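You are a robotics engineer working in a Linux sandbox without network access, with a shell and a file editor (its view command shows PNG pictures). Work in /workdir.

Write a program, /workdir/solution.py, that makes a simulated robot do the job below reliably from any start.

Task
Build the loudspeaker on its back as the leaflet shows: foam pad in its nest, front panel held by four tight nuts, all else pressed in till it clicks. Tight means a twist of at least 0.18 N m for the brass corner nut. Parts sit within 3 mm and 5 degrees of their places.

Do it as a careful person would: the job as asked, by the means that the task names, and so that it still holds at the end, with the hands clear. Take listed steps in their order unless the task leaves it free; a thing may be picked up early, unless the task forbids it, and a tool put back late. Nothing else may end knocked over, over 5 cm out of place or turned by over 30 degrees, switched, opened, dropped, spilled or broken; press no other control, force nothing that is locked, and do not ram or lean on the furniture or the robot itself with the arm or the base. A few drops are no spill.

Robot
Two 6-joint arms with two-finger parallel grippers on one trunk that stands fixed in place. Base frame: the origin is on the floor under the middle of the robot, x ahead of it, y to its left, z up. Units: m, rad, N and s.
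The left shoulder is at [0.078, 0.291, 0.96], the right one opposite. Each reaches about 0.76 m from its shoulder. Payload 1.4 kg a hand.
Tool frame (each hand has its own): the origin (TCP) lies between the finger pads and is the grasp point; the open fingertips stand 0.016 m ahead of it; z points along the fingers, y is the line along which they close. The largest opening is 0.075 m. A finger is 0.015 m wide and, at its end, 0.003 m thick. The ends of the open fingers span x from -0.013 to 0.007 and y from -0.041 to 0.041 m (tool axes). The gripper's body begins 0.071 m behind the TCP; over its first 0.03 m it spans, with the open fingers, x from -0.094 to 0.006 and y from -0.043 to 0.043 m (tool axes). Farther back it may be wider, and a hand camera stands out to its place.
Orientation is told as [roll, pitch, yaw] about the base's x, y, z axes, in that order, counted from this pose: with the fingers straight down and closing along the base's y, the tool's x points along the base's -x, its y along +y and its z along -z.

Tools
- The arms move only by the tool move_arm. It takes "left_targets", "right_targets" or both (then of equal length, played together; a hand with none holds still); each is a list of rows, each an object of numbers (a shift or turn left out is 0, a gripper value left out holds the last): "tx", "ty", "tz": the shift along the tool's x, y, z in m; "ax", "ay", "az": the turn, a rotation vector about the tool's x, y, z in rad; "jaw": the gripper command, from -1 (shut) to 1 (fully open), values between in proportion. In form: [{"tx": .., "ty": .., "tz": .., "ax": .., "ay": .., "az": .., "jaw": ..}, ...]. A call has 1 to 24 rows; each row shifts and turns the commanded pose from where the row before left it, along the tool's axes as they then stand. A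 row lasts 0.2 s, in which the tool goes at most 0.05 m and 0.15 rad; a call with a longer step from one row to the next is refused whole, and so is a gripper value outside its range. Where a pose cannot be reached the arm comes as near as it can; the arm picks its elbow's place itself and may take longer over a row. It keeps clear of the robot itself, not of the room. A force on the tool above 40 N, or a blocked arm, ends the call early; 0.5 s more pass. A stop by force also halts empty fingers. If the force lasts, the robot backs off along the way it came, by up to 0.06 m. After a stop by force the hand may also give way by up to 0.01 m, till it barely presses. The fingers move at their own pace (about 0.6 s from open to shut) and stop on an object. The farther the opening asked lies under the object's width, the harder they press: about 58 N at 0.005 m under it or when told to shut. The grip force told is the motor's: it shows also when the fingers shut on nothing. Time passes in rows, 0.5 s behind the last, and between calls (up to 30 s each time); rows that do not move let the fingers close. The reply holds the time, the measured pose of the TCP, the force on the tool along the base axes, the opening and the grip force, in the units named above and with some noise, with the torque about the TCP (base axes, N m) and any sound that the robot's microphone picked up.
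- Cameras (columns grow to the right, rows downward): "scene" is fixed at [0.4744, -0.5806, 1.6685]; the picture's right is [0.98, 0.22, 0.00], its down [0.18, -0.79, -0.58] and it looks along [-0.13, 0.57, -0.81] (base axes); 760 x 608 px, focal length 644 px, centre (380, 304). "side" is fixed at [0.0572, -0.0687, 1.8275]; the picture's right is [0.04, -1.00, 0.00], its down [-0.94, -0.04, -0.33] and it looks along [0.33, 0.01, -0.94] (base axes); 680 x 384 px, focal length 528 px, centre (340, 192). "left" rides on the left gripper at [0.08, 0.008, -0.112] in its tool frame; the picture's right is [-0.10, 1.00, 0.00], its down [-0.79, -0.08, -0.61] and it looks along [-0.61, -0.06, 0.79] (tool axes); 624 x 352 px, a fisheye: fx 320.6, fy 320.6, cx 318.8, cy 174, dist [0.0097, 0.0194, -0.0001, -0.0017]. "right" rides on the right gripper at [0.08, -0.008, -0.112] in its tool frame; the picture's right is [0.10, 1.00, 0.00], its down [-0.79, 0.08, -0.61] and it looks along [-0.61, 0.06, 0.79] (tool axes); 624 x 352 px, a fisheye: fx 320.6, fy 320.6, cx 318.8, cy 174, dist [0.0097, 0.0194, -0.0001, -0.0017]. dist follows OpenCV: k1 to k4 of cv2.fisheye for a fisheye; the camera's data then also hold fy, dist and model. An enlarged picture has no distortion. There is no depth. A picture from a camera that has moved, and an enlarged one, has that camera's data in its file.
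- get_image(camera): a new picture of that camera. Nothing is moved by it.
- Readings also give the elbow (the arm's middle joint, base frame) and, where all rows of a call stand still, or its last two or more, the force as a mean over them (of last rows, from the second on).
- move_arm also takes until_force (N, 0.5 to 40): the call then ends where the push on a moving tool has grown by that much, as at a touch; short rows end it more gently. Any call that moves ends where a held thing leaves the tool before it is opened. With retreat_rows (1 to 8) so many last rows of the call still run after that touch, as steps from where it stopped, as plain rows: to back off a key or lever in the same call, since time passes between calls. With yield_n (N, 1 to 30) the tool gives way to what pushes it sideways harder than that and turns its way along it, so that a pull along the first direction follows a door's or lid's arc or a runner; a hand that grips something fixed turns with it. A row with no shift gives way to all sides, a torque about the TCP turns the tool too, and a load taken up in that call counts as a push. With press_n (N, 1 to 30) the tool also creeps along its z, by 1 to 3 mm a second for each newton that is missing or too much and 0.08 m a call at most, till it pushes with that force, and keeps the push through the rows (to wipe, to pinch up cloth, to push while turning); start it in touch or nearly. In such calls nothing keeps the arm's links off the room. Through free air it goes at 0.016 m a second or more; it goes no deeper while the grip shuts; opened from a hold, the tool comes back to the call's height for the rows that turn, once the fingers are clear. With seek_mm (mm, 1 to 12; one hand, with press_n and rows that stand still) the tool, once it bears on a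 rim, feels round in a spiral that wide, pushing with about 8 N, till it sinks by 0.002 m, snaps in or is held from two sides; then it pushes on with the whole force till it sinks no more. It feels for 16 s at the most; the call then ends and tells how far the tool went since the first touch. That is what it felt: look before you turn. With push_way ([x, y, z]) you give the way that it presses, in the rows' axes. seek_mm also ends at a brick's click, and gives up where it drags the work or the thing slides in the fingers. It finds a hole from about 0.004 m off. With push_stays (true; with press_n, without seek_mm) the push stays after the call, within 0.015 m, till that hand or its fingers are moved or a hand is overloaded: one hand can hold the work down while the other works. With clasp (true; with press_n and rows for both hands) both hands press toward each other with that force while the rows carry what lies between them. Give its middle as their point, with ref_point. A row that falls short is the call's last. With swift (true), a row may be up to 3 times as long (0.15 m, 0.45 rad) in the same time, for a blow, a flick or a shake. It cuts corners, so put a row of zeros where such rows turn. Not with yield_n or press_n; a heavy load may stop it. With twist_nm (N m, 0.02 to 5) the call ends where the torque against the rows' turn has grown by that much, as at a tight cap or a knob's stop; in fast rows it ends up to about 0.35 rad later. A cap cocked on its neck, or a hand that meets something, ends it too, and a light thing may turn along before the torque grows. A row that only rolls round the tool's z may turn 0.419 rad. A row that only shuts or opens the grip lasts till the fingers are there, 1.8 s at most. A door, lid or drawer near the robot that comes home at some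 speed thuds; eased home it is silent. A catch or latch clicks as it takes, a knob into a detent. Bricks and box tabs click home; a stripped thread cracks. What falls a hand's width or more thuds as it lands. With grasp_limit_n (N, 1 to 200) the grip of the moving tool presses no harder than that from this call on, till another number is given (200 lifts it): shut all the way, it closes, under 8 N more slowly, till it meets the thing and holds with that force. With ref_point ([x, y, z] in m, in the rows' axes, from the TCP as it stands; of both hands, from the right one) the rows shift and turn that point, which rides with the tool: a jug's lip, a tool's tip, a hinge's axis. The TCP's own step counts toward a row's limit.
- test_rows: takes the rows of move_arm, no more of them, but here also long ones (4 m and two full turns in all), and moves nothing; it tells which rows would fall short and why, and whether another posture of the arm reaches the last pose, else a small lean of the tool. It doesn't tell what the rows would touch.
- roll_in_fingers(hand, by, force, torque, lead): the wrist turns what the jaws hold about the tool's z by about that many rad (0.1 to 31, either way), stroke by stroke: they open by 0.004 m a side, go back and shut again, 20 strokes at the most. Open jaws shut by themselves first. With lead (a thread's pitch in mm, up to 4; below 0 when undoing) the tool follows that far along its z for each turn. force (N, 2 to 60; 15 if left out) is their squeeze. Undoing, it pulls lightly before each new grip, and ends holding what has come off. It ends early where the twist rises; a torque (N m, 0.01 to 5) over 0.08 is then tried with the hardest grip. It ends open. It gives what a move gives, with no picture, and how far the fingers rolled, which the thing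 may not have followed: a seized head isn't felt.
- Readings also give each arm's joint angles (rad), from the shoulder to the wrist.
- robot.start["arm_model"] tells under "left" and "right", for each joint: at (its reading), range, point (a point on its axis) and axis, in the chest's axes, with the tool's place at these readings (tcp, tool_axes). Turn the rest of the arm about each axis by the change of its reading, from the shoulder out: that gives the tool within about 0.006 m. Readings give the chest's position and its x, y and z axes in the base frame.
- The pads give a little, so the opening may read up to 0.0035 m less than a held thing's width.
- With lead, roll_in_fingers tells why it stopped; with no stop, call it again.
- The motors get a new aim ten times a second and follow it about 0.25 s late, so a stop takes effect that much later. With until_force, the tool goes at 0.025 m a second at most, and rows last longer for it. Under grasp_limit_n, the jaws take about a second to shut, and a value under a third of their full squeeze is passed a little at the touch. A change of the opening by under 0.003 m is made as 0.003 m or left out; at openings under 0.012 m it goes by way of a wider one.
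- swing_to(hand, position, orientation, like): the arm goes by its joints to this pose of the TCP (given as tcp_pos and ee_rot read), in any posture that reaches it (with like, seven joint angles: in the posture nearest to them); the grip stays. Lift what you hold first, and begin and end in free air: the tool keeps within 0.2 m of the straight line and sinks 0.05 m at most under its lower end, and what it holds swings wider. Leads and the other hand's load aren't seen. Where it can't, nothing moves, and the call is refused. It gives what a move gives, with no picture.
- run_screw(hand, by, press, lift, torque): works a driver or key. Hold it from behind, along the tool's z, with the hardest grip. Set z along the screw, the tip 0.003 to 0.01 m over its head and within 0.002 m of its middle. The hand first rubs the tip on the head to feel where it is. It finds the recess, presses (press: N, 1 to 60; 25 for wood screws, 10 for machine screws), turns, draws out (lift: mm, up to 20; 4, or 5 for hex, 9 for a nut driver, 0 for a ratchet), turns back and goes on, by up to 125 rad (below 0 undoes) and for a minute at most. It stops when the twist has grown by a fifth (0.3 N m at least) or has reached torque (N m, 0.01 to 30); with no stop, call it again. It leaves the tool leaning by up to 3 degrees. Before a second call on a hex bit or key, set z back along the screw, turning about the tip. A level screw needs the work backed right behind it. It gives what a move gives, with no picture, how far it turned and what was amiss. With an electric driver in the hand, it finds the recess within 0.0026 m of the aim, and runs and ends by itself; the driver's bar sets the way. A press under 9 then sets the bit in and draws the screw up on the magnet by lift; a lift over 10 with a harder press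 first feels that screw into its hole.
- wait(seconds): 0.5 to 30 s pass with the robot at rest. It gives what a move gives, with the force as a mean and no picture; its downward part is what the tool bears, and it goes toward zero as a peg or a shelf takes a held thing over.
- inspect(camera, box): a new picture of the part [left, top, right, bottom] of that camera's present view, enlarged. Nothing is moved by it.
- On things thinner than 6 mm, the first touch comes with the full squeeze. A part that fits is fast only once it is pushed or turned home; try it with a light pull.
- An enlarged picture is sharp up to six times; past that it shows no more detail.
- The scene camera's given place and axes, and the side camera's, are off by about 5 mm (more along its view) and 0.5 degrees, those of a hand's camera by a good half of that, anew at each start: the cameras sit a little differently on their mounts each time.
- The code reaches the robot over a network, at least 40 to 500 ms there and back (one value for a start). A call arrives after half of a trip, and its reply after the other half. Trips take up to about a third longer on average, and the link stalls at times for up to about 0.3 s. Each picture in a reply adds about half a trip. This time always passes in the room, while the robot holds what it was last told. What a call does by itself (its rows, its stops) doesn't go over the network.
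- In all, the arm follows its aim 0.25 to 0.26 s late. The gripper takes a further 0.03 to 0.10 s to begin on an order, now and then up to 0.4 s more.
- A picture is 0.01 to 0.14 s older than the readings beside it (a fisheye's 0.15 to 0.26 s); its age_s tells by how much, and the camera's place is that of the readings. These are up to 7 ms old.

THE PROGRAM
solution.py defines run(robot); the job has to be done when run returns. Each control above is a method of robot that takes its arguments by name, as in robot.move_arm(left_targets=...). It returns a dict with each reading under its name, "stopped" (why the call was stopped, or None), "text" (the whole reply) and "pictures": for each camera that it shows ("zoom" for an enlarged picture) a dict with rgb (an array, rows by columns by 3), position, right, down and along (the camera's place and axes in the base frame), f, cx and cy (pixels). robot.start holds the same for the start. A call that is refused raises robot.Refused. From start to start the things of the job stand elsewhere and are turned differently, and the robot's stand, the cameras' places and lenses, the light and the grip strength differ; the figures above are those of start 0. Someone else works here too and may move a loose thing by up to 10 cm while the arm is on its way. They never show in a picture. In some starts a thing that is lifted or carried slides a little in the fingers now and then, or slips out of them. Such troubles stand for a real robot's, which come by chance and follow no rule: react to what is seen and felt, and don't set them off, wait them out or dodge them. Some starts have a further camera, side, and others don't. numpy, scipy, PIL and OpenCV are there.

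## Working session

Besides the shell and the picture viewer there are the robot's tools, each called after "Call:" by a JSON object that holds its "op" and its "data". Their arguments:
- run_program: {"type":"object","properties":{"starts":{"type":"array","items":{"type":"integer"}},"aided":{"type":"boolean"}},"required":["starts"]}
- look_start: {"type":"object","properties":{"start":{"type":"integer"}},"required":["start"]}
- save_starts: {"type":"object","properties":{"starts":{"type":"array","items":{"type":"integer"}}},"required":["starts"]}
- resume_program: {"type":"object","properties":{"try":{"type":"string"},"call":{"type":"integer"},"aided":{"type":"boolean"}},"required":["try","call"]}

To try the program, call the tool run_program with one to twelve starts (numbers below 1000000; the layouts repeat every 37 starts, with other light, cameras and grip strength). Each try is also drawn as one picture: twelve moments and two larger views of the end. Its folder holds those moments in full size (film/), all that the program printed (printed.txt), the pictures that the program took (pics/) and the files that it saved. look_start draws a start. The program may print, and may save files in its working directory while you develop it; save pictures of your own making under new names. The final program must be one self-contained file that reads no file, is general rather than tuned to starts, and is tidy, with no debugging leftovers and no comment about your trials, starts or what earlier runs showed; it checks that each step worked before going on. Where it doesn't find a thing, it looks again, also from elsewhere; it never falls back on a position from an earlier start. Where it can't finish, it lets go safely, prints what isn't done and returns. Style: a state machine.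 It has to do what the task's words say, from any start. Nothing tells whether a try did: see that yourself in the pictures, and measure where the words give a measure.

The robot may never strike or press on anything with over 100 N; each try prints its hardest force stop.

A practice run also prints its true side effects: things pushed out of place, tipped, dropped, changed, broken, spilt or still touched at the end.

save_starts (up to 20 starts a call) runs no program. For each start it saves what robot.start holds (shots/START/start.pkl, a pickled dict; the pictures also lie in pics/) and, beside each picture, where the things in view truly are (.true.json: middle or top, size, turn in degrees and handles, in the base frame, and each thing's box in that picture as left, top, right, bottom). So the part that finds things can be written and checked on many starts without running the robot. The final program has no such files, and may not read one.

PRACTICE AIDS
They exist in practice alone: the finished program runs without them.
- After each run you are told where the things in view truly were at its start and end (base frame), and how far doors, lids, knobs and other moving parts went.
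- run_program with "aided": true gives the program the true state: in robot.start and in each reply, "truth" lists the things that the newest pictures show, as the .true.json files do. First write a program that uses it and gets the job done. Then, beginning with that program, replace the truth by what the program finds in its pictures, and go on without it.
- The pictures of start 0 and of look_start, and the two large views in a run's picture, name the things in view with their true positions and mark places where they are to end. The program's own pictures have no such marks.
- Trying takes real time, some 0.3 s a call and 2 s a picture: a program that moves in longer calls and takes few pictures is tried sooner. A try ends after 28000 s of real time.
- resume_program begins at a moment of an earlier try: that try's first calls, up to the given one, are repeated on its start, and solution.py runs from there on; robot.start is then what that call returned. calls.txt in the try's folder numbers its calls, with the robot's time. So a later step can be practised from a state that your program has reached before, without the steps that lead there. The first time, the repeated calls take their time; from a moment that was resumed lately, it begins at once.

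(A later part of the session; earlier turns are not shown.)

```bash
cd /workdir && cat src/40_arm.py src/65_bench.py
```

```text
# ---------------------------------------------------------------- one arm

JOINTS = [0, 1, 3, 4, 5, 6]
SQUARE = np.array([0, 0, np.pi / 2, 0, np.pi / 2, 0])
STIFFNESS = np.array([80.0, 80, 80, 10, 10, 10])
LINK_MASS = np.array([1.3, 0.9, 0.45, 0.4, 0.7])
MAX_OPENING = 0.075
# Calibration: joint zeros, sag, backlash, shift and tilt of the base, shift and tilt of the hand.
CAL_SPREAD = np.r_[[.02, .02, .02, .04, .05, .06], [1e-6, 1e-3, 3e-3, 6e-3, 8e-3, 1e-6], [1e-6] * 3, .012, 1e-6, 1e-6,
                   [7e-4] * 6, [.012] * 3, [.015] * 2, [.004] * 3, [.004] * 2]
CAL_USUAL = np.r_[[0] * 6, [0, 1e-3, 2e-3, 5e-3, 5e-3, 0], [0] * 3, .008, 0, 0,
                  [-2.2e-3, -1.3e-3, -2e-4, -4e-4, -1.5e-3, -1.2e-3], [0] * 10]


class Chain:
    """The kinematics of an arm as its readings tell them."""

    def __init__(self, start, side):
        model = start["arm_model"][side]
        chest = np.array(start["chest position"])
        self.range = np.array(model["range"])[JOINTS]
        self.zero = np.array(model["at"])[JOINTS]
        self.points = np.array(model["point"])[JOINTS] + chest
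        self.axes = unit(np.array(model["axis"])[JOINTS])
        u, _, vt = np.linalg.svd(np.array(model["tool_axes"]).T)
        self.tool = pose(u @ vt, np.array(model["tcp"]) + chest)
        self.tool, self.points, self.axes = self.links(SQUARE)
        self.zero = SQUARE
        self.sense = np.sign((self.axes * [Z, Y, Y, Y, Z, X]).sum(1))
        self.base, self.shoulder, elbow, pitch = self.points[:4]
        wrist = np.r_[self.points[4, :2], self.points[5, 2]]
        self.wrist_in_tool = moved(inv(self.tool), wrist)
        self.lengths = [np.linalg.norm(d) for d in (elbow - self.shoulder, pitch - elbow, wrist - pitch)]
        self.crook = np.arctan2(*(pitch - elbow)[[0, 2]])

    def links(self, q):
        """The tool's pose, and a point on each joint's axis with that axis."""
        R, p, points, axes = np.eye(3), np.zeros(3), np.empty((6, 3)), np.empty((6, 3))
        for i in range(6):
            points[i], axes[i] = R @ self.points[i] + p, R @ self.axes[i]
            R = R @ turn(self.axes[i] * (q[i] - self.zero[i]))
            p = points[i] - R @ self.points[i]
        return pose(R, p) @ self.tool, points, axes

    def jacobian(self, q):
        T, points, axes = self.links(q)
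        return T, np.vstack([np.cross(axes, T[:3, 3] - points).T, axes.T])

    def solve(self, T):
        """Joint angles for many poses at once, and how far they stay inside the arm's limits (rad)."""
        upper, fore, neck = self.lengths
        w = T[..., :3, :3] @ self.wrist_in_tool + T[..., :3, 3] - self.base
        a1 = np.arctan2(w[..., 1], w[..., 0])
        M = turn(np.multiply.outer(-a1, Z)) @ T[..., :3, :3] @ self.tool[:3, :3].T
        pitch = np.arctan2(-M[..., 2, 0], M[..., 0, 0])
        r = np.hypot(w[..., 0], w[..., 1]) - (self.shoulder - self.base)[0] - neck * np.cos(pitch)
        h = w[..., 2] - (self.shoulder - self.base)[2] + neck * np.sin(pitch)
        c = (r * r + h * h - upper ** 2 - fore ** 2) / (2 * upper * fore)
        bend = np.arccos(np.clip(c, -1, 1))
        a2 = np.arctan2(r, h) - np.arctan2(fore * np.sin(bend), upper + fore * np.cos(bend))
        a3 = bend - self.crook
        q = SQUARE + self.sense * np.stack([a1, a2, a3, wrap(pitch - a2 - a3), np.arcsin(np.clip(M[..., 1, 0], -1, 1)),
                                            np.arctan2(-M[..., 1, 2], M[..., 1, 1])], -1)
        room = np.minimum(q - self.range[:, 0], self.range[:, 1] - q)
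        room[..., 2] = np.minimum(room[..., 2], (bend - 0.3) / 4 - np.maximum(c - 1, 0))
        room[..., 4] -= 0.25
        return q, room.min(-1)

    def exact(self, T):
        q = self.solve(T)[0]
        C, J = self.jacobian(q)
        return q + np.linalg.solve(J.T @ J + 1e-6 * np.eye(6), J.T @ gap(C, T))

    def weight(self, q, load):
        """The torque that the arm's own weight and a load (N) put on each joint."""
        T, p, axes = self.links(q)
        middles = np.array([(p[1] + p[2]) / 2, (p[2] + p[3]) / 2, p[4], p[5], moved(T, [-0.044, 0, -0.09]), T[:3, 3]])
        weights = np.r_[9.81 * LINK_MASS, load]
        levers = np.array([weights[max(i - 1, 0):] @ (middles[max(i - 1, 0):] - p[i]) for i in range(6)])
        return levers[:, 0] * axes[:, 1] - levers[:, 1] * axes[:, 0]


class Calibration:
    """Where the hand truly is at given joint readings, learnt from what its camera sees."""

    def __init__(self, chain):
        self.chain, self.values, self.seen = chain, CAL_USUAL.copy(), []
        self.cov, self.load = np.diag(CAL_SPREAD ** 2), 0.0

    def terms(self, q, slack):
        torque = self.chain.weight(q, self.load)
        return np.hstack([np.eye(6), np.diag(torque), np.diag(np.tanh(torque / 0.03)), np.diag(slack)])

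    def ends(self):
        v = self.values
        R = turn(np.r_[v[27:29], 0])
        base = pose(R, v[24:27] + self.chain.shoulder - R @ self.chain.shoulder)
        return base, pose(turn(np.r_[v[32:34], 0]), v[29:32])

    def true(self, q, slack):
        base, hand = self.ends()
        return base @ self.chain.links(q + self.terms(q, slack) @ self.values[:24])[0] @ hand

    def rough_joints(self, T):
        """Joint readings for many true poses, sag and backlash left out, with the room to the limits."""
        base, hand = self.ends()
        q, room = self.chain.solve(inv(base) @ T @ inv(hand))
        q = q - self.values[:6]
        return q, np.minimum(room, np.minimum(q - self.chain.range[:, 0], self.chain.range[:, 1] - q).min(-1))

    def joints(self, T, slack):
        base, hand = self.ends()
        true = q = self.chain.exact(inv(base) @ T @ inv(hand))
        for _ in range(2):
            q = true - self.terms(q, slack) @ self.values[:24]
        return q

    def slopes(self, q, slack):
        T, J = self.chain.jacobian(q + self.values[:6])
        lever = T[:3, 3] - self.chain.shoulder
        return np.c_[J @ self.terms(q, slack), np.eye(6)[:, :3], np.r_[np.cross(X, lever), X], np.r_[np.cross(Y, lever), Y],
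                     np.r_[T[:3, :3], np.zeros((3, 3))], np.r_[np.zeros((3, 2)), T[:3, :2]]]

    def doubt(self, q, slack):
        """Covariance of the hand's true pose."""
        A = self.slopes(q, slack)
        return A @ self.cov @ A.T + np.diag([5e-4] * 3 + [2e-3] * 3) ** 2

    def learn(self, q, slack, T, cov):
        self.seen.append((q, slack, T, np.linalg.inv(cov + np.diag([3e-4] * 3 + [1.2e-3] * 3) ** 2)))
        for rounds in range(4):
            H = np.diag(CAL_SPREAD ** -2.0)
            g = H @ (CAL_USUAL - self.values)
            for q, slack, T, W in self.seen:
                A, e = self.slopes(q, slack), gap(self.true(q, slack), T)
                W = W / (1 + (e @ W @ e / 25 if rounds else 0))
                H, g = H + A.T @ W @ A, g + A.T @ W @ e
            self.cov = np.linalg.inv(H)
            self.values = self.values + self.cov @ g


class Link:
    """Calls the robot's controls and counts the clicks that its microphone picks up."""

    def __init__(self, robot):
        self.robot, self.start, self.clicks, self.arms = robot, robot.start, 0, []

    def __call__(self, control, **arguments):
        try:
            reply = getattr(self.robot, control)(**arguments)
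        except self.robot.Refused as refusal:
            raise Stopped(str(refusal)) from None
        self.clicks += any(line.startswith("heard") and ("snap" in line or "click" in line)
                           for line in reply["text"].splitlines())
        return reply


# A moving joint trails its command by its sag plus or minus its play (rad); both are learnt on the way.
USUAL_SAG = np.array([0, -3.5, -3, 0, 0, 0]) * 1e-3
USUAL_PLAY = np.array([7.5, 25, 14, 16, 12.5, 13]) * 1e-3
WRIST_LAG, BREAKAWAY = np.array([0, 0, 0, 0.45, 0.45, 0.45]), 0.04
LIFT, FINE_JOINTS = 1, [1, 3, 4, 5]
STILL = np.zeros(6)
ZOOMS = {"wide": 210, "normal": 160, "close": 100}


def jaw(opening):
    return float(np.clip(2 * opening / MAX_OPENING - 1, -1, 1))


class Arm:
    """Moves one arm by its joints, allowing for their friction, and takes pictures with its camera."""

    def __init__(self, link, side):
        self.link, self.side, self.sign = link, side, 1 if side == "left" else -1
        link.arms.append(self)
        self.chain = Chain(link.start, side)
        self.calibration = Calibration(self.chain)
        self.q = None
        self.read(link.start)
        self.aim, self.way, self.adrift = self.q.copy(), STILL, True
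        self.sag, self.play_width = USUAL_SAG.copy(), USUAL_PLAY.copy()
        picture = link.start["pictures"][side]
        self.camera = inv(self.reading) @ View(picture).T
        self.lens = picture["f"], picture["cx"], picture["cy"], np.array(picture["rgb"].shape[1::-1])
        self.grip_frame, self.finger_doubt, self.barred = np.eye(4), 6.0, []
        self.held, self.H = None, None

    def read(self, reply):
        side = self.side
        self.reading = pose(Rotation.from_euler("xyz", reply[f"{side}_ee_rot"]).as_matrix() @ FINGERS_DOWN,
                            reply[f"{side}_tcp_pos"])
        before, self.q = self.q, self.chain.exact(self.reading)
        if before is not None:
            pulled = self.aim - self.q - self.lead(STILL)
            self.way = np.where((np.abs(self.q - before) > 0.002) | (np.abs(pulled) > 0.7 * self.play_width),
                                np.sign(pulled), self.way)
        self.force, self.torque = np.array(reply[f"{side}_force"]), np.array(reply[f"{side}_ft_torque"])
        self.opening = reply[f"{side}_gripper_width"]

    @property
    def T(self):
        """Where the hand truly is."""
        return self.calibration.true(self.q, self.way) @ self.grip_frame

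    @property
    def eye(self):
        """The camera's place in the hand's axes."""
        return (inv(self.grip_frame) @ self.camera)[:3, 3]

    def hulls(self):
        """Boxes round the arm's links."""
        joints = np.vstack([self.chain.links(self.q)[1][1:], moved(self.T, [self.eye, -0.04 * (X + Z)])])
        cube = 0.05 * grid((-1, 1), (-1, 1), (-1, 1))
        return [np.vstack([a + cube, b + cube]) for a, b in zip(joints, joints[1:])]

    def joints(self, T, way=STILL):
        return self.calibration.joints(T @ inv(self.grip_frame), way)

    def rates(self, point):
        """How a point of the hand (tool axes) shifts and turns with each joint."""
        T, J = self.chain.jacobian(self.q)
        return np.vstack([J[:3] + np.cross(J[3:].T, T[:3, :3] @ point).T, J[3:]])

    def bearing(self, force, point=np.zeros(3)):
        """How far the commands must lead the joints for the hand to push with this force at this point."""
        return self.rates(point)[:3].T @ force / STIFFNESS

    def lead(self, way):
        return self.sag + way * self.play_width + self.bearing(self.calibration.load * Z)

    def rows(self, aims, pace):
        """Rows for move_arm along straight lines in joint space, each with the aim that it ends at."""
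        rows = []
        for last, aim in zip([self.aim] + aims, aims):
            count, size = 1, np.inf
            while size > pace:
                path = np.linspace(last, aim, count + 1)
                poses = np.array([self.chain.links(q)[0] for q in path])
                steps = inv(poses[:-1]) @ poses[1:]
                shifts, turns = steps[:, :3, 3], rotvec(steps[:, :3, :3])
                size = max(np.linalg.norm(shifts, axis=1).max() / 0.048, np.linalg.norm(turns, axis=1).max() / 0.145,
                           np.abs(aim - last).max() / count / 0.17)
                count = max(count + 1, int(count * size / pace))
            rows += [(q, dict(zip(("tx", "ty", "tz", "ax", "ay", "az"), values)))
                     for q, values in zip(path[1:], np.c_[shifts, turns].tolist())]
        return rows

    def send(self, rows, **options):
        """Plays the rows. A stop sets the commands of both arms back to where they are."""
        for first in range(0, len(rows), 24):
            batch = rows[first:first + 24]
            reply = self.link("move_arm", **{f"{self.side}_targets": [row for _, row in batch]}, **options)
            self.aim = batch[-1][0]
            self.read(reply)
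            if reply["stopped"] or "out of reach" in reply["text"]:
                for arm in self.link.arms:
                    arm.read(reply)
                    arm.aim, arm.adrift = arm.q + arm.lead(STILL), True
                raise Stopped(reply["stopped"]) if reply["stopped"] else OutOfReach("a pose is out of the arm's reach")

    def play(self, aims, rest=0, pace=1.0, opening=None, then=None, **options):
        """Commands the joints through the aims, then rests; the fingers go to `opening` at first and `then` in the rest."""
        rows = self.rows(list(aims) + [aims[-1]] * rest, pace)
        if opening is not None:
            rows[0][1]["jaw"] = jaw(opening)
        if then is not None:
            rows[-rest][1].update(jaw=jaw(then), tx=1e-5)
        self.send(rows, **options)

    def anchor(self):
        """Sets the command anew after a stop, in free air."""
        T = self.chain.links(self.aim)[0]
        angles = Rotation.from_matrix(T[:3, :3] @ FINGERS_DOWN).as_euler("xyz")
        self.read(self.link("swing_to", hand=self.side, position=T[:3, 3].tolist(), orientation=angles.tolist(),
                            like=np.insert(self.aim, 2, 0).tolist()))
        self.adrift = False

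    def follow(self, path, rest=2, pace=1.0, free=True, **options):
        """Takes the joints along a path, each command leading its joint by what friction holds back."""
        aims, way, run = [], STILL, STILL
        for last, q in zip([self.q] + list(path), path):
            step = q - last
            now = np.where(np.abs(step) > 0.0008, np.sign(step), way)
            run, way = np.abs(step) + run * (now == way), now
            if not aims:
                aims.append(last + self.lead(0.8 * way))
            aims.append(q + self.lead(way))
        self.play(aims, rest, pace, **options)
        if free and rest >= 2 and not self.adrift:
            miss = np.where(run > 0.012, np.clip(path[-1] - self.q, -0.015, 0.015), 0)
            self.sag = self.sag + 0.25 * miss + 0.05 * (USUAL_SAG - self.sag)
            self.play_width = np.clip(self.play_width + 0.12 * way * miss, 0.5 * USUAL_PLAY, 2 * USUAL_PLAY)

    def arrive(self, T):
        """Takes the hand slowly down to T, and makes sure that nothing has held it up."""
        self.glide(T, pace=0.3)
        miss = gap(self.T, T)
        if np.linalg.norm(miss[:3]) > 0.009 or np.linalg.norm(miss[3:]) > 0.07:
            raise OutOfReach("something is in the hand's way")

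    def glide(self, T, **options):
        """Takes the hand to T on a straight line."""
        far = gap(self.T, T)
        count = int(max(np.linalg.norm(far[:3]) / 0.016, np.linalg.norm(far[3:]) / 0.08)) + 1
        way = np.sign(self.joints(T) - self.q)
        self.follow([self.joints(P, way) for P in blend(self.T, T, np.arange(1, count + 1) / count)], **options)
< truncated lines 310-380 >
...""Slides a point of the hand sideways against a drag (N), while it bears down with a light force."""
        step = self.fine_step(point, move, angle)[0]
        step[LIFT] = 0
        way = np.sign(step)
        way[LIFT] = -np.sign(self.rates(point)[2, LIFT])
        base, pull = self.q + self.lead(way) + self.bearing(-Z * force, point), self.bearing(drag * unit(move), point)
        self.play([base + pull / 2 - 0.3 * np.sign(step) * self.play_width, base + pull + step / 2, base + pull + step], rest=1)

    def push(self, point, force):
        """Pushes straight down at a point of the hand."""
        ahead = self.bearing(-Z * force, point)
        aim = self.q + ahead + self.lead(np.sign(ahead) * (np.abs(ahead) > 0.004))
        self.play([(self.aim + aim) / 2, aim], rest=1)

    def relax(self):
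        self.play([self.q + self.lead(STILL)], rest=1, pace=0.3)

    def set_opening(self, opening, **options):
        self.play([self.aim], opening=opening, **options)

    def look(self, zoom="normal", at=None):
        """A picture from the hand's camera, centred on a point if one is given."""
        f, cx, cy, size = self.lens
        hand, middle = self.calibration.true(self.q, self.way), np.array([cx, cy])
        if at is not None:
            c = moved(inv(hand @ self.camera), at)
            middle = middle + f * unit(c[:2]) * np.arctan2(np.linalg.norm(c[:2]), c[2])
        half = np.array([ZOOMS[zoom], 60])
        middle = np.clip(middle, half, size - half)
        box = np.r_[middle - half, middle + half].round().astype(int).tolist()
        view = View(self.link("inspect", camera=self.side, box=box)["pictures"]["zoom"])
        view.in_hand = inv(self.reading) @ view.T
        view.T = hand @ view.in_hand
        view.cover([moved(self.T, hull) for hull in hand_hulls(self.opening, self.finger_doubt)])
        return view

    def learn_from(self, view, landmarks):
        """Corrects the calibration, and the view's pose, by things whose places are known."""
        hand = self.calibration.true(self.q, self.way)
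        twists = np.linalg.cholesky(self.calibration.doubt(self.q, self.way))
        found = fit_hard([view], landmarks, hand[:3, 3], twists)
        view.blurred.clear()
        if found.score < 0.6 or found.count < 50:
            return False
        self.calibration.learn(self.q, self.way, inv(found.move) @ hand, np.linalg.inv(found.information + np.eye(6)))
        view.T = inv(found.move) @ view.T
        return True

    def find_fingers(self, views):
        """Learns where the fingers are from views that show them open."""
        views = [copy(view) for view in views]
        for view in views:
            view.T, view.free, view.blurred = view.in_hand, np.ones_like(view.free), {}
        found = fit_hard(views, [(finger_shape(), np.eye(4))], np.zeros(3), spreads(np.eye(3) * 0.004, np.eye(3) * 0.003))
        if found.score > 0.5:
            self.grip_frame, self.finger_doubt = found.move, 1.5
        return found.score > 0.5


# ---------------------------------------------------------------- getting about and looking

PARKED = np.array([0.22, 0.52, 1.03])
# Where the left hand looks over the board from: mm from the board's middle, then heading, lean and bank in degrees.
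OUTLOOKS = [(-60, 60, 200, -20, 5, 0), (0, 20, 150, 0, 25, 0), (-20, -40, 160, 10, 20, 10), (-130, 90, 140, 0, 10, 0),
            (10, 120, 150, -50, 30, 10), (-70, 170, 170, -60, 0, 0), (-70, 200, 160, -120, -12, 0),
            (-20, 270, 150, -75, 15, -15), (-110, 290, 190, 10, -10, 0), (-60, 400, 170, 20, -10, 0)]
SEARCH_ORDER = ("panel", "woofer", "ring", "foam", "crossover", "tweeter", "tube", "capacitor", "nut")
SEEN = 0.3


class Bench:
    """Both arms, and what they know of the table."""

    def __init__(self, robot):
        self.link, self.kinds = Link(robot), make_kinds()
        self.arms = [Arm(self.link, side) for side in ("left", "right")]
        self.fixed = {name: self.fixed_view(picture) for name, picture in robot.start["pictures"].items()
                      if name not in ("left", "right")}
        self.scene, self.arm, self.goal, self.mirages = None, self.arms[0], np.eye(4), []

    def go(self, arm, T, opening=None):
        """Takes a hand, with what it holds, to a pose by a free way."""
        self.arm, self.goal, goal = arm, T, arm.joints(T)
        points = hand_points(max(arm.opening, opening or 0))
        if arm.held:
            points = np.vstack([points, moved(arm.H, arm.held.kind.skin)])
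        up, across, down = route(arm, self.scene.relief(arm.held), goal, points) if self.scene else ([], [goal], [])
        if up:
            arm.follow(up, rest=0)
        if arm.adrift:
            arm.anchor()
        arm.follow(across, rest=0 if down else 2, opening=opening)
        if down:
            arm.follow(down)

    def park(self, *arms):
        for arm in arms:
            place = PARKED * [1, arm.sign, 1]
            T = pose(leaning(np.arctan2(*(place - arm.chain.base)[1::-1]), 5 * DEG), place)
            if np.abs(arm.joints(T) - arm.q).max() > 0.15:
                self.go(arm, T)

    def travel(self, arm, T, opening=None):
        self.park(*(other for other in self.arms if other is not arm))
        self.go(arm, T, opening)

    def fixed_view(self, picture):
        view = View(picture)
        view.cover([hull for arm in self.arms for hull in arm.hulls()] + [hull for hull, _ in trunk_shape().hulls()])
        return view

    def find_board(self):
        """Finds the board with the fixed cameras or, failing that, with those of the hands."""
        self.scene = None
        self.park(*self.arms)
        views = [self.fixed_view(self.link("get_image", camera=name)["pictures"][name]) for name in self.fixed]
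        score, board = find_board(views + list(self.fixed.values()), self.kinds, 0.007)
        for arm in self.arms:
            if score < 0.6:
                self.travel(arm, pose(leaning(-0.3 * arm.sign, 0), (0.38, 0.1 * arm.sign, 1.04)))
                score, board = max((score, board), find_board([arm.look("wide")], self.kinds, 0.05), key=lambda x: x[0])
        if score < 0.4:
            raise Trouble("the work board is not to be seen")
        self.scene = Scene(self.kinds, board)

    def outlooks(self, arm):
        """Takes a hand over its half of the board, and yields a picture from each place."""
        relief = self.scene.relief()
        changes = grid((0, -30, 30, -60, 60), (0, 10, -10, 20), (0, 30))
        for x, y, z, heading, lean, bank in OUTLOOKS:
            places = (np.array([x, y * arm.sign, z]) + changes * [1, 0, 1]) * MM
            poses = self.scene.board @ pose(leaning(heading * arm.sign * DEG, (lean + changes[:, 1]) * DEG,
                                                    bank * arm.sign * DEG), places)
            cost = awkwardness(arm, relief, poses, MAX_OPENING, 0.02) + np.abs(changes) @ (0.03, 0.1, 0.03)
            if np.isfinite(cost.min()):
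                try:
                    self.travel(arm, poses[cost.argmin()], MAX_OPENING)
                except OutOfReach:
                    arm.barred.append(self.goal)
                else:
                    yield arm.look("wide")

    def calibrate(self):
        """Learns where each hand truly is by the board and the cabinet, and returns the pictures taken for it."""
        views, landmarks = [], self.scene.parts()
        for arm in self.arms:
            arm.calibration, arm.grip_frame, arm.finger_doubt = Calibration(arm.chain), np.eye(4), 6.0
            taken = [(view, arm.learn_from(view, landmarks)) for view in self.outlooks(arm)]
            if sum(good for _, good in taken) < 4:
                raise Trouble(f"the {arm.side} camera does not make out the cabinet")
            arm.find_fingers([view for view, _ in taken[:5]])
            views += [view for view, _ in taken]
        self.scene.trunk = trunk_shape(), shift(np.mean([arm.calibration.ends()[0][:3, 3] for arm in self.arms], 0))
        return views

    def tiles(self):
        """Enlarged pictures of the table from those fixed cameras that show the cabinet."""
        self.park(*self.arms)
        views, board = [], self.scene.board
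        for name, whole in self.fixed.items():
            tiles = []
            for y in (-0.28, 0, 0.28):
                pixels = whole.project(moved(board, [0, y, 0]) + 0.21 * around(16))
                box = np.clip([pixels.min(0), pixels.max(0)], 0, whole.free.shape[::-1]).round().astype(int)
                if np.diff(box, axis=0).min() > 40:
                    tiles.append(self.fixed_view(self.link("inspect", camera=name, box=box.ravel().tolist())["pictures"]["zoom"]))
            found = fit(tiles, self.scene.parts(), board[:3, 3], spreads(np.eye(3) * 0.01, np.eye(3) * 0.01))
            for tile in tiles if found.score > 0.5 else ():
                tile.T, tile.blurred = inv(found.move) @ tile.T, {}
                views.append(tile)
        return views

    def views_round(self, point):
        """Pictures of the surroundings of a point from above, one from each side."""
        views = []
        for side in (Y, -Y):
            arm, T = viewpoint(self.scene, self.arms, point, 2.0, unit(Z + 0.4 * side))
            self.travel(arm, T, MAX_OPENING)
            views.append(arm.look("wide", at=point))
        return views

    def take_stock(self, views, wanted):
        """Adds to the scene those of the wanted parts that it lacks and the views show."""
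        for name in SEARCH_ORDER:
            kind, missing = self.kinds[name], wanted.count(name) - len(self.scene.loose(name))
            if missing > 0:
                found = [T for T, _ in search(views, self.scene, kind, missing, self.scene.things)
                         if not any(other is kind and np.linalg.norm(moved(T, kind.middle) - place) < 0.01
                                    for other, place in self.mirages)]
                for T in found[:missing]:
                    self.scene.add(kind, T)

    def face(self, thing, facing=None):
        """Brings a camera close to a part, and returns that arm."""
        arm, T = viewpoint(self.scene, self.arms, thing.middle, np.clip(thing.kind.size / 0.045, 1, 1.5), facing)
        self.travel(arm, T, MAX_OPENING)
        return arm

    def examine(self, thing, facing=None):
        """Finds the pose of a loose part from close by; tells whether the part is there."""
        scene, kind = self.scene, thing.kind
        view, others = self.face(thing, facing).look(kind.zoom, at=thing.middle), scene.parts(thing)
        found = refine([view], kind, thing.T, others, 0.003)
        if found.score < 0.6 or thing is not scene.panel:
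            spot = scene.under(thing.middle, kind)
            heights = scene.relief(thing).height(spot + grid(*[np.linspace(-1, 1, 9) * (kind.size + 0.004)] * 2))
            tilts = (False,) if np.abs(heights - spot[2]).max() < 0.002 else (False, True)
            anew = locate([view], scene, kind, spot, 0.014, others, tilts=tilts)
            found = anew if anew.score > found.score - 0.03 else found
        return self.note(thing, found, view)

    def note(self, thing, found, view):
        if found.score > SEEN:
            thing.update(found.T)
            if thing.kind.name == "capacitor":
                thing.up += silver_end(view, thing, self.scene.parts(thing))
            if thing.up < 0:
                thing.flip()
        return found.score > SEEN

    def sight_resting(self, arm, thing, lift=0.0005, tilt=0.008, perhaps=None):
        """Corrects the pose of a part from where the hand is, also trying another pose; tells whether the part is there."""
        view, guesses = arm.look(thing.kind.zoom, at=thing.middle), [thing] + [Thing(thing.kind, perhaps)] * (perhaps is not None)
        found = [track(view, guess, self.scene.parts(thing), guess.middle, np.diag([0.001, 0.001, lift]),
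                       np.diag([tilt, tilt, min(0.0012 / thing.kind.reach, 0.05)])) for guess in guesses]
        return self.note(thing, max(found, key=lambda sighting: sighting.score), view)

    def sight_held(self, arm):
        """Corrects the pose of the part in the fingers, where it may have slid."""
        thing, T = arm.held, arm.T
        thing.T = T @ arm.H
        if thing.kind.soft:
            return
        shifts = np.array([0.0003 * unit(np.cross(Z, T[:3, 1])), 0.0005 * T[:3, 1], 0.001 * Z])
        found = track(arm.look(thing.kind.zoom, at=thing.middle), thing, self.scene.parts(thing), T[:3, 3], shifts,
                      (T[:3, :3] * [0.01, 0.03, 0.01]).T)
        if found.score > 0.2:
            thing.update(found.T)
            arm.H = inv(T) @ thing.T

    def sight_stud(self, arm, seat):
        """The seat of a nut, moved to where its stud stands in the panel's wider hole."""
        view = arm.look("normal", at=moved(self.scene.cabinet.T, seat[:3, 3]))
        T = self.sight_cabinet(arm, moved(self.scene.cabinet.T, seat[:3, 3]), view)
        found = fit([view], [(stud_shape(), T @ seat)], moved(T, seat[:3, 3]), spreads(np.eye(3)[:2] * 0.0007), [arm.held.part])
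        return inv(T) @ found.move @ T @ seat if found.score > 0.35 else seat

    def sight_landing(self, arm, place):
        """How far from a place in the cabinet the held part has come down.

        One picture tells the height roughly and, if the part has come down at the place's height, the rest exactly.
        """
        thing, point = arm.held, moved(self.scene.cabinet.T, place)
        thing.T, view = arm.T @ arm.H, arm.look("normal", at=point)
        point, sight = moved(self.sight_cabinet(arm, point, view), place), thing.middle - view.eye
        height = thing.T[2, 3] - point[2]
        T = shift(-sight * height / sight[2]) @ thing.T
        found = refine([view], thing.kind, T, self.scene.parts(thing), 0.001, 1e-5, 0.02)
        return np.r_[((found.T if found.score > 0.2 else T)[:3, 3] - point)[:2], height]

    def sight_cabinet(self, arm, point, view=None):
        """Finds the cabinet anew round a point of it, and returns its pose as this arm sees it."""
        scene, view = self.scene, view or arm.look("wide" if arm.held is self.scene.panel else "normal", at=point)
        parts, others = [thing.part for thing in scene.assembly], scene.parts(*scene.assembly)
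        found = fit([view], parts, point, spreads(np.diag([0.002, 0.002, 0.001]), np.diag([0.004, 0.004, 0.01])), others)
        if found.score < 0.55:
            wider = fit_hard([view], parts, point, spreads(np.diag([0.01, 0.01, 0.002]), np.diag([0.005, 0.005, 0.05])),
                             others, 0.55, 9)
            found = wider if wider.score > found.score + 0.05 else found
        if found.score < 0.35:
            raise Trouble("the cabinet is not where it was")
        T = found.move @ scene.cabinet.T
        scene.move_assembly(T)
        return T
```

```bash
cd /workdir && cat src/60_plan.py src/50_scene.py
```

```text
# ---------------------------------------------------------------- planning

SPARE_OPENINGS = (0.022, 0.011)
REGRASP_COST, PICK_LIFT = 4.0, 0.035
Stand = namedtuple("Stand", "T opening")
Move = namedtuple("Move", "cost arm G width pick place")
Stroke = namedtuple("Stroke", "arm lean bank first middle last")


def awkwardness(arm, relief, poses, opening, lift, floor=0.0015):
    """What it costs to have the hand at each pose: infinite where it cannot be, or cannot come straight down."""
    cost = np.full(len(poses), np.inf)
    allowed = poses[:, 2, 2] < -0.45
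    for T in arm.barred:
        allowed &= ((np.linalg.norm((poses - T)[:, :3, 3], axis=1) > 0.05)
                    | (np.linalg.norm((poses - T)[:, :3, :3], axis=(1, 2)) > 0.5))
    index = np.flatnonzero(allowed)
    if len(index):
        room = np.minimum(*(arm.calibration.rough_joints(shift(0, 0, up) @ poses[index])[1] for up in (0, lift)))
        index, room = index[room > 0.04], room[room > 0.04]
    if len(index):
        clear, above = relief.clearance(poses[index], hand_points(opening))
        lean = np.arccos(np.minimum(-poses[index, 2, 2], 1))
        cost[index] = np.where((clear > 0.0018) & (above > floor),
                               (0.005 / np.maximum(clear, 1e-4)) ** 2 + 0.1 / room + (lean / 0.6) ** 2, np.inf)
    return cost


def stands(arm, relief, kind, grasps, T, lift):
    """For each grasp of a part at T: the least cost, with the hand's pose and opening at that cost."""
    poses = T @ kind.spins()[None] @ grasps.G[:, None]
    cost, opening = np.full(poses.shape[:2], np.inf), np.zeros(poses.shape[:2])
    skew = np.abs(poses[..., 2, 1])
    for width in np.unique(grasps.width):
        for extra, spare in enumerate(SPARE_OPENINGS):
            rows = (grasps.width == width)[:, None] & (skew < 0.4) & (cost > 1.5)
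            wide = min(width + spare, MAX_OPENING)
            now = awkwardness(arm, relief, poses[rows], wide, lift) + 0.6 * extra + (skew[rows] / 0.3) ** 2
            opening[rows] = np.where(now < cost[rows], wide, opening[rows])
            cost[rows] = np.minimum(now, cost[rows])
    best = np.arange(len(cost)), cost.argmin(1)
    return cost[best], poses[best], opening[best]


def route(arm, relief, goal, points):
    """Three legs of joint aims that lead to the goal: up, across and down, as low as is safe."""
    ends = arm.q, goal
    heights = [arm.calibration.true(q, STILL)[2, 3] for q in ends]
    for level in np.arange(min(heights), 1.14, 0.015):
        rises = [max(level - z, 0) for z in heights]
        tops = [arm.lifted(q, rise) for q, rise in zip(ends, rises)]
        line = np.linspace(*tops, 3 + int(np.abs(tops[1] - tops[0]).max() / 0.04))
        poses = np.array([arm.calibration.true(q, STILL) for q in line]) @ arm.grip_frame
        clear, above = relief.clearance(poses, points)
        far = np.linalg.norm(poses[-1, :3, 3] - poses[0, :3, 3]) + 0.1 * np.abs(tops[1] - tops[0]).max()
        if clear.min() > np.clip(0.25 * far, 0.004, 0.018) and above.min() > np.clip(0.5 * far, 0.004, 0.045):
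            up, down = ([arm.lifted(q, rise * part) for part in (0, 0.25, 0.5, 0.75, 1)] if rise else []
                        for q, rise in zip(ends, rises))
            return up[1:], [tops[1]], down[-2::-1]
    raise Trouble("no free way for the hand")


def viewpoint(scene, arms, point, far=1.0, facing=None):
    """An arm and a pose from which its camera shows a point well; with `facing`, from about that side."""
    R = leaning(*(grid(range(0, 360, 15), range(-10, 46, 9))[:, :2].T * DEG))
    poses = np.vstack([pose(R, point - R @ np.array(place) * far * MM)
                       for place in ((0, 0, 55), (15, 0, 80), (30, 0, 115), (30, 0, 160))])
    relief, blockers, options = scene.relief(), [scene.cabinet.part, scene.panel.part, scene.trunk], []
    for arm in arms:
        eyes = poses[:, :3, :3] @ arm.eye + poses[:, :3, 3]
        towards = unit(eyes - point)
        cost = (awkwardness(arm, relief, poses, MAX_OPENING, 0, 0.025) + 25 * np.linalg.norm(eyes - point, axis=1)
                + np.linalg.norm(arm.chain.base - point) + (-4 * towards[:, 2] if facing is None else -9 * towards @ facing))
        index = np.flatnonzero(np.isfinite(cost))
        index = index[relief.clearance(poses[index], hand_points(MAX_OPENING))[0] > 0.012]
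        for i in index[np.argsort(cost[index])][:150]:
            hidden = 1 - clear_of(eyes[i], point + 0.018 * around(6), [], blockers).mean()
            options.append((cost[i] + 12 * hidden, arm, poses[i]))
    if not options:
        raise Trouble("no place to look from")
    return min(options, key=lambda option: option[0])[1:]


def free_spots(scene, relief, arms, kind):
    """Level places with room to set a part down, a few handy ones for each arm and for both."""
    spots = moved(scene.board, grid(range(-130, 131, 10), range(-440, 451, 10)) * MM)
    spots[:, 2] = scene.ground(spots, scene.cabinet.kind)
    rings = np.vstack([r * around(12) for r in np.arange(0, 0.075, 0.008)])
    points = spots[:, None] + rings
    level = (np.abs(relief.height(points, 1) - spots[:, 2:]) < 0.002) & (points[..., 0] > scene.board[0, 3] - 0.155)
    free = np.where(level, 0.08, np.linalg.norm(rings, axis=1)).min(1)
    roomy = free > np.abs(kind.corners[:, :2]).max(0).min() + 0.008
    spots, free = spots[roomy], free[roomy]
    reach = np.array([np.linalg.norm((spots - arm.chain.base)[:, :2], axis=1) for arm in arms])
    chosen = []
    for worth in [free - 0.4 * np.abs(r - 0.33) for r in reach for _ in range(2)] + [0.5 * free - reach.max(0)] * 3:
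        for other in chosen:
            worth = np.where(np.linalg.norm(spots - other, axis=1) < 0.04, -np.inf, worth)
        if len(worth) and np.isfinite(worth.max()):
            chosen.append(spots[worth.argmax()])
    return chosen + [moved(scene.panel.T, np.array([40, 0, FACE - RIM]) * MM)] * (kind.name in ("crossover", "foam"))


def restings(scene, relief, kind, spots):
    """The poses in which a part has room to stand or lie on the spots."""
    yaws = spin(np.arange(8) * 45 * DEG)
    poses = list(yaws[:8 // kind.turns] if kind.turns else yaws[:1])
    if kind.lying:
        T = pose(turn(Y * kind.lying)) @ shift(-kind.middle)
        poses += list(yaws @ shift(-Z * moved(T, kind.corners)[:, 2].min()) @ T)
    placed = [(shift(spot) @ T, moved(T, kind.skin) + spot, spot[2]) for spot in spots for T in poses]
    return [T for T, skin, z in placed if relief.height(skin, 3).max() < z + 0.002 < scene.ground(skin, kind).min() + 0.004]


def plan_move(scene, arms, thing, seat):
    """The first move of the cheapest way to bring a part to its seat, and whether that move ends there.

    The part is set down in between if need be. Without a seat it is only put out of the way.
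    """
    kind, relief, crowded = thing.kind, scene.relief(thing), scene.relief()

    def table(T, up=PICK_LIFT, relief=relief):
        return [stands(arm, relief, kind, kind.grasps, T, up) for arm in arms]

    def best(a, b):
        options = []
        for arm, here, there in zip(arms, a, b):
            cost = here[0] + there[0] + kind.grasps.cost
            g = cost.argmin()
            options.append(Move(cost[g], arm, kind.grasps.G[g], kind.grasps.width[g],
                                Stand(here[1][g], here[2][g]), Stand(there[1][g], there[2][g])))
        return min(options, key=lambda move: move.cost)

    start, total, first, final = table(thing.T, relief=crowded), np.inf, None, True
    if seat is not None:
        goal = table(shift(0, 0, kind.short) @ seat, kind.entry - kind.short + kind.hover)
        first = best(start, goal)
        total = first.cost
    if total > 3 * REGRASP_COST:
        places = restings(scene, relief, kind, free_spots(scene, crowded if seat is None else relief, arms, kind))
        stops = [table(T) for T in places if T[2, 2] > 0.9]
        onward = [REGRASP_COST + (0 if seat is None else best(stop, goal).cost) for stop in stops]
        for attempt in range(3):
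            for stop, rest in zip(stops, onward):
                move = best(start, stop)
                if move.cost + rest < total:
                    total, first, final = move.cost + rest, move, False
            if total < (5 + 2 * attempt) * REGRASP_COST or attempt == 2:
                break
            between = stops + [table(T) for T in places if attempt and T[2, 2] < 0.9]
            onward = [min((best(stop, later).cost + rest + REGRASP_COST for later, rest in zip(stops, onward)), default=np.inf)
                      for stop in between]
            stops = between
    if not np.isfinite(total):
        raise NoWay(f"no way to take the {kind.name} to its place")
    return first, final


def pinched(thing, G, hand):
    """The pose that a part takes when the pads shut on it at the grasp G: square between them, and in their middle."""
    T, across = thing.T, hand[:3, 1]
    if thing.kind.turns:
        own = min((T @ thing.kind.spins() @ G), key=lambda grasp: np.linalg.norm(gap(grasp, hand)[3:]))
    else:
        own = T @ spin(np.arctan2(*(T[:3, :3].T @ across)[1::-1]) - np.pi / 2) @ G
    angle = wrap(heading_of(hand, 0) - heading_of(own, 0))
    return shift(own[:3, 3] + across * (across @ (hand - own)[:3, 3])) @ spin(angle) @ shift(-own[:3, 3]) @ T


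def plan_press(scene, arms, thing):
    """An arm and the pose in which its fingertips stand on a part to press it home."""
    kind = thing.kind
    heading, lean = grid(range(0, 360, 10), range(0, 51, 5))[:, :2].T * DEG
    R, points = leaning(heading, lean), moved(thing.T, kind.press.point) + kind.press.ahead * leaning(heading, np.pi / 2)[..., 2]
    poses, relief = pose(R, points - R @ FINGERTIP), scene.relief(thing)
    costs = [awkwardness(arm, relief, poses, kind.press.opening, 0.02) for arm in arms]
    arm, cost = min(zip(arms, costs), key=lambda option: option[1].min())
    if not np.isfinite(cost.min()):
        raise Trouble(f"no way to press the {kind.name}")
    return arm, poses[cost.argmin()]


NUT_OPENING = 0.05


def on_nut(stroke, base, heading):
    """The hand's pose at a nut whose underside has its middle at `base`."""
    R = leaning(heading, stroke.lean, stroke.bank)
    pad = np.array([np.interp(stroke.lean, (0, 0.7), (0, 1.5)), 0, 11]) * MM
    tips = FINGERTIP - pad + np.outer((1, -1), Y) * 0.014
    return pose(R, base + Z * (0.003 - (R[..., 2, :] @ tips.T).min()) - R @ pad)


def nut_arc(stroke, base, first, last, hop=0.0):
    """Poses of the hand round a nut, one for each row, rising by `hop` in between."""
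    parts = np.linspace(0, 1, 2 + int(abs(last - first) / np.interp(stroke.lean, (0, 0.6), (14 * DEG, 10 * DEG))))
    return shift(np.outer(hop * np.sin(np.pi * parts), Z)) @ on_nut(stroke, base, first + (last - first) * parts)


def plan_stroke(scene, arms, nut, seat):
    """The arm, the slant of the hand and the range of headings that turn a nut farthest at one go."""
    relief, options = scene.relief(nut), []
    for arm in arms:
        towards = seat[:3, 3] - arm.chain.base
        headings = np.arctan2(towards[1], towards[0]) + np.arange(150, -151, -5) * DEG
        for lean, bank, _ in grid(range(0, 46, 5), (0, -10, 10)):
            stroke = Stroke(arm, lean * DEG, bank * DEG, 0, 0, 0)
            poses = on_nut(stroke, seat[:3, 3], headings)
            fine = np.isfinite(awkwardness(arm, relief, poses, NUT_OPENING, 0.015, 0))
            fine &= arm.calibration.rough_joints(poses)[1] > 0.1
            bounds = np.flatnonzero(np.diff(np.r_[0, fine, 0])).reshape(-1, 2)
            for first, end in bounds:
                span = min(headings[first] - headings[end - 1], 210 * DEG)
                middle = (headings[first] + headings[end - 1]) / 2
                options.append((span * (1 - lean / 130 - abs(bank) / 30),
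                                stroke._replace(first=middle + span / 2, middle=middle, last=middle - span / 2)))
    worth, stroke = max(options, key=lambda option: option[0], default=(0, None))
    if worth < 10 * DEG:
        raise Trouble("no way to turn the nut")
    return stroke


# ---------------------------------------------------------------- what stands where, and how to hold it

Grasps = namedtuple("Grasps", "G width cost")
Press = namedtuple("Press", "point opening ahead")
PAD_POINTS = [(-1, 6), (-1, 10), (2, 12), (-4, 12)]
FINGERTIP = np.array([6.5, 0, 16]) * MM


def pinches(points, headings, leans, width, cost=0.0, lowest=-np.inf):
    """Tool poses that put a point of the pads on a point of the part; `lowest` bounds the fingertips from below."""
    rows = np.array([(*p, h, lean, *pad) for p in points for h in headings for lean in leans for pad in PAD_POINTS], float)
    R = leaning(*(rows[:, 3:5].T * DEG))
    p = rows[:, :3] - np.einsum("nij,nj->ni", R[..., [0, 2]], rows[:, 5:])
    keep = (p[:, 2:] + R[:, 2, [0, 2]] @ np.array([(-6.5, 6.5), (14, 16)])).min(1) >= lowest
    return Grasps(pose(R, p * MM)[keep], np.full(keep.sum(), width * MM), cost + 0.06 * (rows[keep, 6] - 6))


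def joined(*grasps):
    return Grasps(*(np.concatenate(column) for column in zip(*grasps)))


class Kind:
    """A sort of part. Lengths go in as mm.

    turns: it looks the same after 1/turns of a turn about its axis (0: after any turn)
    entry: how far above its seat it first meets it;  short: how far above its seat it is let go
    hover: from how much higher than its entry it is lined up
    lying: the tilt of its axis when it lies on its side
    press: a point of its top, and with what opening and how far ahead of that point the fingertips press it home
    """

    def __init__(self, name, shape, turns, grasps=None, entry=0.0, short=0.0, lying=0.0, weight=0.0, grip=200.0,
                 clicks=True, press=None, hover=12):
        self.name, self.shape, self.turns, self.grasps = name, shape, turns, grasps
        self.entry, self.short, self.hover, self.lying = entry * MM, short * MM, hover * MM, lying * DEG
        self.weight, self.grip, self.clicks, self.soft = weight, grip, clicks, grip < 10
        self.press = press and Press(*(np.array(value) * MM for value in press))
        self.corners = shape.corners()
        self.middle = np.array([0, 0, self.corners[:, 2].max() / 2])
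        self.overturn = pose(turn(X * np.pi), 2 * self.middle)
        self.reach = np.linalg.norm(self.corners[:, :2], axis=1).max()
        self.size = np.linalg.norm(self.corners - self.middle, axis=1).max()
        self.zoom = "close" if self.size < 0.04 else "normal" if self.size < 0.1 else "wide"
        self.skin = np.vstack([self.corners] + [grid(*np.linspace(a[:2], b[:2], 9).T, a[2:])
                                                for solid, a, b, _ in shape.solids if solid == "box"])

    def spins(self):
        count = self.turns or 24
        return spin(np.arange(count) * 2 * np.pi / count)


def make_kinds():
    leans, any_lean = range(-35, 56, 5), range(-135, 136, 5)

    def on_axis(heights, width, leans=leans, **options):
        return pinches([(0, 0, z) for z in heights], (0,), leans, width, **options)

    web = np.degrees(np.arctan2(44, 73))
    panel = joined(
        pinches([(30, 0, 5)], (90, -90), leans, 46.5, lowest=-7),
        pinches([(-36, 56.5, 5), (-36, -56.5, 5)], (0, 180), leans, 27, 0.8, lowest=-7),
        pinches([(-94.5, 0, 5)], (90, -90), leans, 31, 3.0, lowest=-7),
        *(pinches([(13.6, 29.9 * j, 5)], (web * j + 90, web * j - 90), leans, 30, 0.4, lowest=-7) for j in (1, -1)))
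    crossover = pinches([(0, 16, 21)], range(0, 360, 10), leans, 28, lowest=11)
    foam = pinches([(x, 0, 17) for x in (-12, 0, 12)], (0, 180), leans, 50, lowest=8)
    tube = joined(on_axis((10, 16), 24, any_lean), on_axis((34,), 30, any_lean))
    ring = pinches([(0, 46.5 * j, z) for j in (1, -1) for z in (6.5, 8)], (0,), leans, 9, lowest=2)
    return {kind.name: kind for kind in (
        Kind("cabinet", cabinet_shape(), 1),
        Kind("crossover", crossover_shape(), 1, crossover, entry=6, weight=0.8, press=((0, 9, 28), 0, 0)),
        Kind("capacitor", capacitor_shape(), 0, on_axis((10, 16, 21, 26), 16, any_lean), entry=6.3, lying=90,
             press=((0, 0, 32), 0, 0)),
        Kind("foam", foam_shape(), 2, foam, entry=7, grip=6, clicks=False, press=((0, 0, 26), 25, 0)),
        Kind("panel", panel_shape(), 1, panel, entry=STUD_TOP - RIM, weight=2.5, clicks=False, press=((25, 0, 9), 40, 0)),
        Kind("nut", nut_shape(), 0, on_axis((7, 9), 22.5, lowest=2), entry=STUD_TOP - FACE, short=6, weight=0.3, grip=30,
             clicks=False, hover=30),
        Kind("tube", tube_shape(), 0, tube, entry=30, short=12, lying=84.3, grip=30, press=((0, 0, 39), 21.5, 0)),
        Kind("tweeter", tweeter_shape(), 0, on_axis((21, 23), 44, lowest=17), entry=15, weight=1.0,
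             press=((0, 0, 25), 32, 0)),
        Kind("woofer", woofer_shape(), 0, on_axis((51, 54), 22, lowest=45.5), entry=41.3, weight=4.5,
             press=((0, 0, 65), 0, 0)),
        Kind("ring", ring_shape(), 0, ring, entry=2, short=1, press=((0, 0, 9), 75, 21)))}


# The leaflet's steps in their order: a kind of part and its seat in the cabinet (mm).
LEAFLET = ([("crossover", (52, 0, FLOOR)), ("capacitor", (52, -19, 13.7)), ("foam", (-45, 0, FLOOR)), ("panel", (0, 0, RIM))]
           + [("nut", (*STUDS[i], FACE)) for i in (2, 0, 3, 1)] + [("tube", (37, y, 63)) for y in (-44, 44)]
           + [("tweeter", (70, 0, 78)), ("woofer", (-36, 0, 51.7)), ("ring", (-36, 0, 97.5))])


class Thing:
    """A part on the table. `seated`: it has gone into the cabinet; `up`: the evidence that its top end is truly its top."""

    def __init__(self, kind, T, seated=False):
        self.kind, self.T, self.seated, self.up = kind, T, seated, 0.0
        self.failures = self.misses = 0

    @property
    def part(self):
        return self.kind.shape, self.T

    @property
    def middle(self):
        return moved(self.T, self.kind.middle)

    def update(self, T):
        """Takes a new pose; of those that look the same, the one nearest to the old."""
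        if self.kind.name == "capacitor" and T[:3, 2] @ self.T[:3, 2] < 0:
            T = T @ self.kind.overturn
        if self.kind.turns:
            self.T = max(T @ self.kind.spins(), key=lambda same: same[:3, 0] @ self.T[:3, 0])
        else:
            self.T = pose(swing(self.T[:3, 2], T[:3, 2]) @ self.T[:3, :3], T[:3, 3])

    def flip(self):
        self.T, self.up = self.T @ self.kind.overturn, -self.up


class Relief:
    """The heights of everything on the table, to tell how clear of it a hand is."""
    ORIGIN, SIZE, MARGINS, UNIT = np.array([0, -0.7]), (850, 1400), (0, 2, 4, 7, 12, 18), 1e-4

    def __init__(self, board, parts):
        self.ground = np.full(self.SIZE, (board[2, 3] - BOARD_THICKNESS * MM) / self.UNIT, np.int16)
        self.stamp(self.ground, Shape().box((*BOARD_HALF, -10), (-BOARD_HALF[0], -BOARD_HALF[1], 0)), board)
        self.layers = [np.zeros(self.SIZE, np.int16)]
        for shape, T in parts:
            self.stamp(self.layers[0], shape, T)
        for inner, outer in zip(self.MARGINS, self.MARGINS[1:]):
            disc = cv2.getStructuringElement(cv2.MORPH_ELLIPSE, (2 * (outer - inner) + 1,) * 2)
            self.layers.append(cv2.dilate(self.layers[-1], disc))

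    def cells(self, points):
        return np.clip(((points[..., :2] - self.ORIGIN) / MM + 0.5).astype(int), 0, np.array(self.SIZE) - 1)

    def stamp(self, heights, shape, T):
        for corners, holes in shape.hulls():
            corners = moved(T, corners)
            cells = self.cells(corners)
            low, high = cells.min(0), cells.max(0) + 1
            mask = np.zeros(high - low, np.uint8)
            cv2.fillConvexPoly(mask, cv2.convexHull((cells - low)[:, ::-1].astype(np.int32)), 1)
            for x, y, r in holes if abs(T[2, 2]) > 0.99 else ():
                centre = self.cells(moved(T, [x, y, 0])) - low
                cv2.circle(mask, (int(centre[1]), int(centre[0])), int(r / MM), 0, -1)
            patch = heights[low[0]:high[0], low[1]:high[1]]
            patch[mask > 0] = np.maximum(patch[mask > 0], corners[:, 2].max() / self.UNIT)

    def height(self, points, layer=0):
        i, j = np.moveaxis(self.cells(np.asarray(points)), -1, 0)
        return np.maximum(self.ground[i, j], self.layers[layer][i, j]) * self.UNIT

    def clearance(self, poses, points):
        """For each pose: how far the points stay from the things, and how far above the table or board."""
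        result = np.zeros((2, len(poses)))
        for first in range(0, len(poses), 200):
            some = poses[first:first + 200]
            world = points @ np.swapaxes(some[:, :3, :3], 1, 2) + some[:, None, :3, 3]
            index, z = self.cells(world) @ (self.SIZE[1], 1), world[..., 2]
            clear = np.max([np.minimum(z - layer.take(index) * self.UNIT, (margin + 0.5) * MM)
                            for margin, layer in zip(self.MARGINS, self.layers)], 0)
            result[:, first:first + 200] = clear.min(1), (z - self.ground.take(index) * self.UNIT).min(1)
        return result


class Scene:
    def __init__(self, kinds, board):
        self.kinds, self.board, self.board_shape = kinds, board, board_shape()
        self.cabinet = Thing(kinds["cabinet"], board, seated=True)
        self.panel = Thing(kinds["panel"], board @ shift(np.array(PANEL_REST) * MM))
        self.things = [self.cabinet, self.panel]
        self.trunk, self.leaflet = (trunk_shape(), np.eye(4)), (leaflet_shape(), board)

    def loose(self, name):
        return [thing for thing in self.things if thing.kind.name == name and not thing.seated]

    def add(self, kind, T):
        thing = self.panel if kind is self.panel.kind else Thing(kind, T)
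        thing.T = T
        self.things.append(thing)

    def under(self, point, kind):
        """The place on the ground under a point."""
        return np.r_[point[:2], self.ground(point, kind)]

    @property
    def assembly(self):
        return [thing for thing in self.things if thing.seated]

    def move_assembly(self, T):
        """Sets the cabinet, with all that is in it, level on the board at about T."""
        move = shift(T[0, 3], T[1, 3], self.board[2, 3]) @ spin(yaw_of(T)) @ inv(self.cabinet.T)
        for thing in self.assembly:
            thing.T = move @ thing.T

    def parts(self, *without):
        return [thing.part for thing in self.things if thing not in without] + [(self.board_shape, self.board)]

    def relief(self, *without):
        return Relief(self.board, self.parts(*without) + [self.trunk, self.leaflet])

    def ground(self, points, kind=None):
        """The height of the surface that a part would rest on at each point."""
        surfaces = [(self.board, BOARD_HALF, 0)]
        if kind is self.panel.kind:
            surfaces += [(self.board, BOARD_HALF, PANEL_REST[2]), (self.cabinet.T, (110, 70), RIM)]
        elif kind is not self.cabinet.kind:
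            surfaces += [(self.cabinet.T, (110, 70), FLOOR), (self.panel.T, (110, 70), FACE - RIM)]
        height = np.full(np.shape(points)[:-1], self.board[2, 3] - BOARD_THICKNESS * MM)
        for T, half, top in surfaces:
            over = (np.abs(moved(inv(T), points)[..., :2]) < np.array(half) * MM).all(-1)
            height = np.where(over, np.maximum(height, T[2, 3] + top * MM), height)
        return height

    def dropped(self, kind, T, tilted=False):
        """The part lowered till it rests on the ground under its middle or, if tilted, under any corner."""
        corners = moved(T, kind.corners)
        return shift(0, 0, (self.ground(corners if tilted else moved(T, kind.middle), kind) - corners[:, 2]).max()) @ T
```

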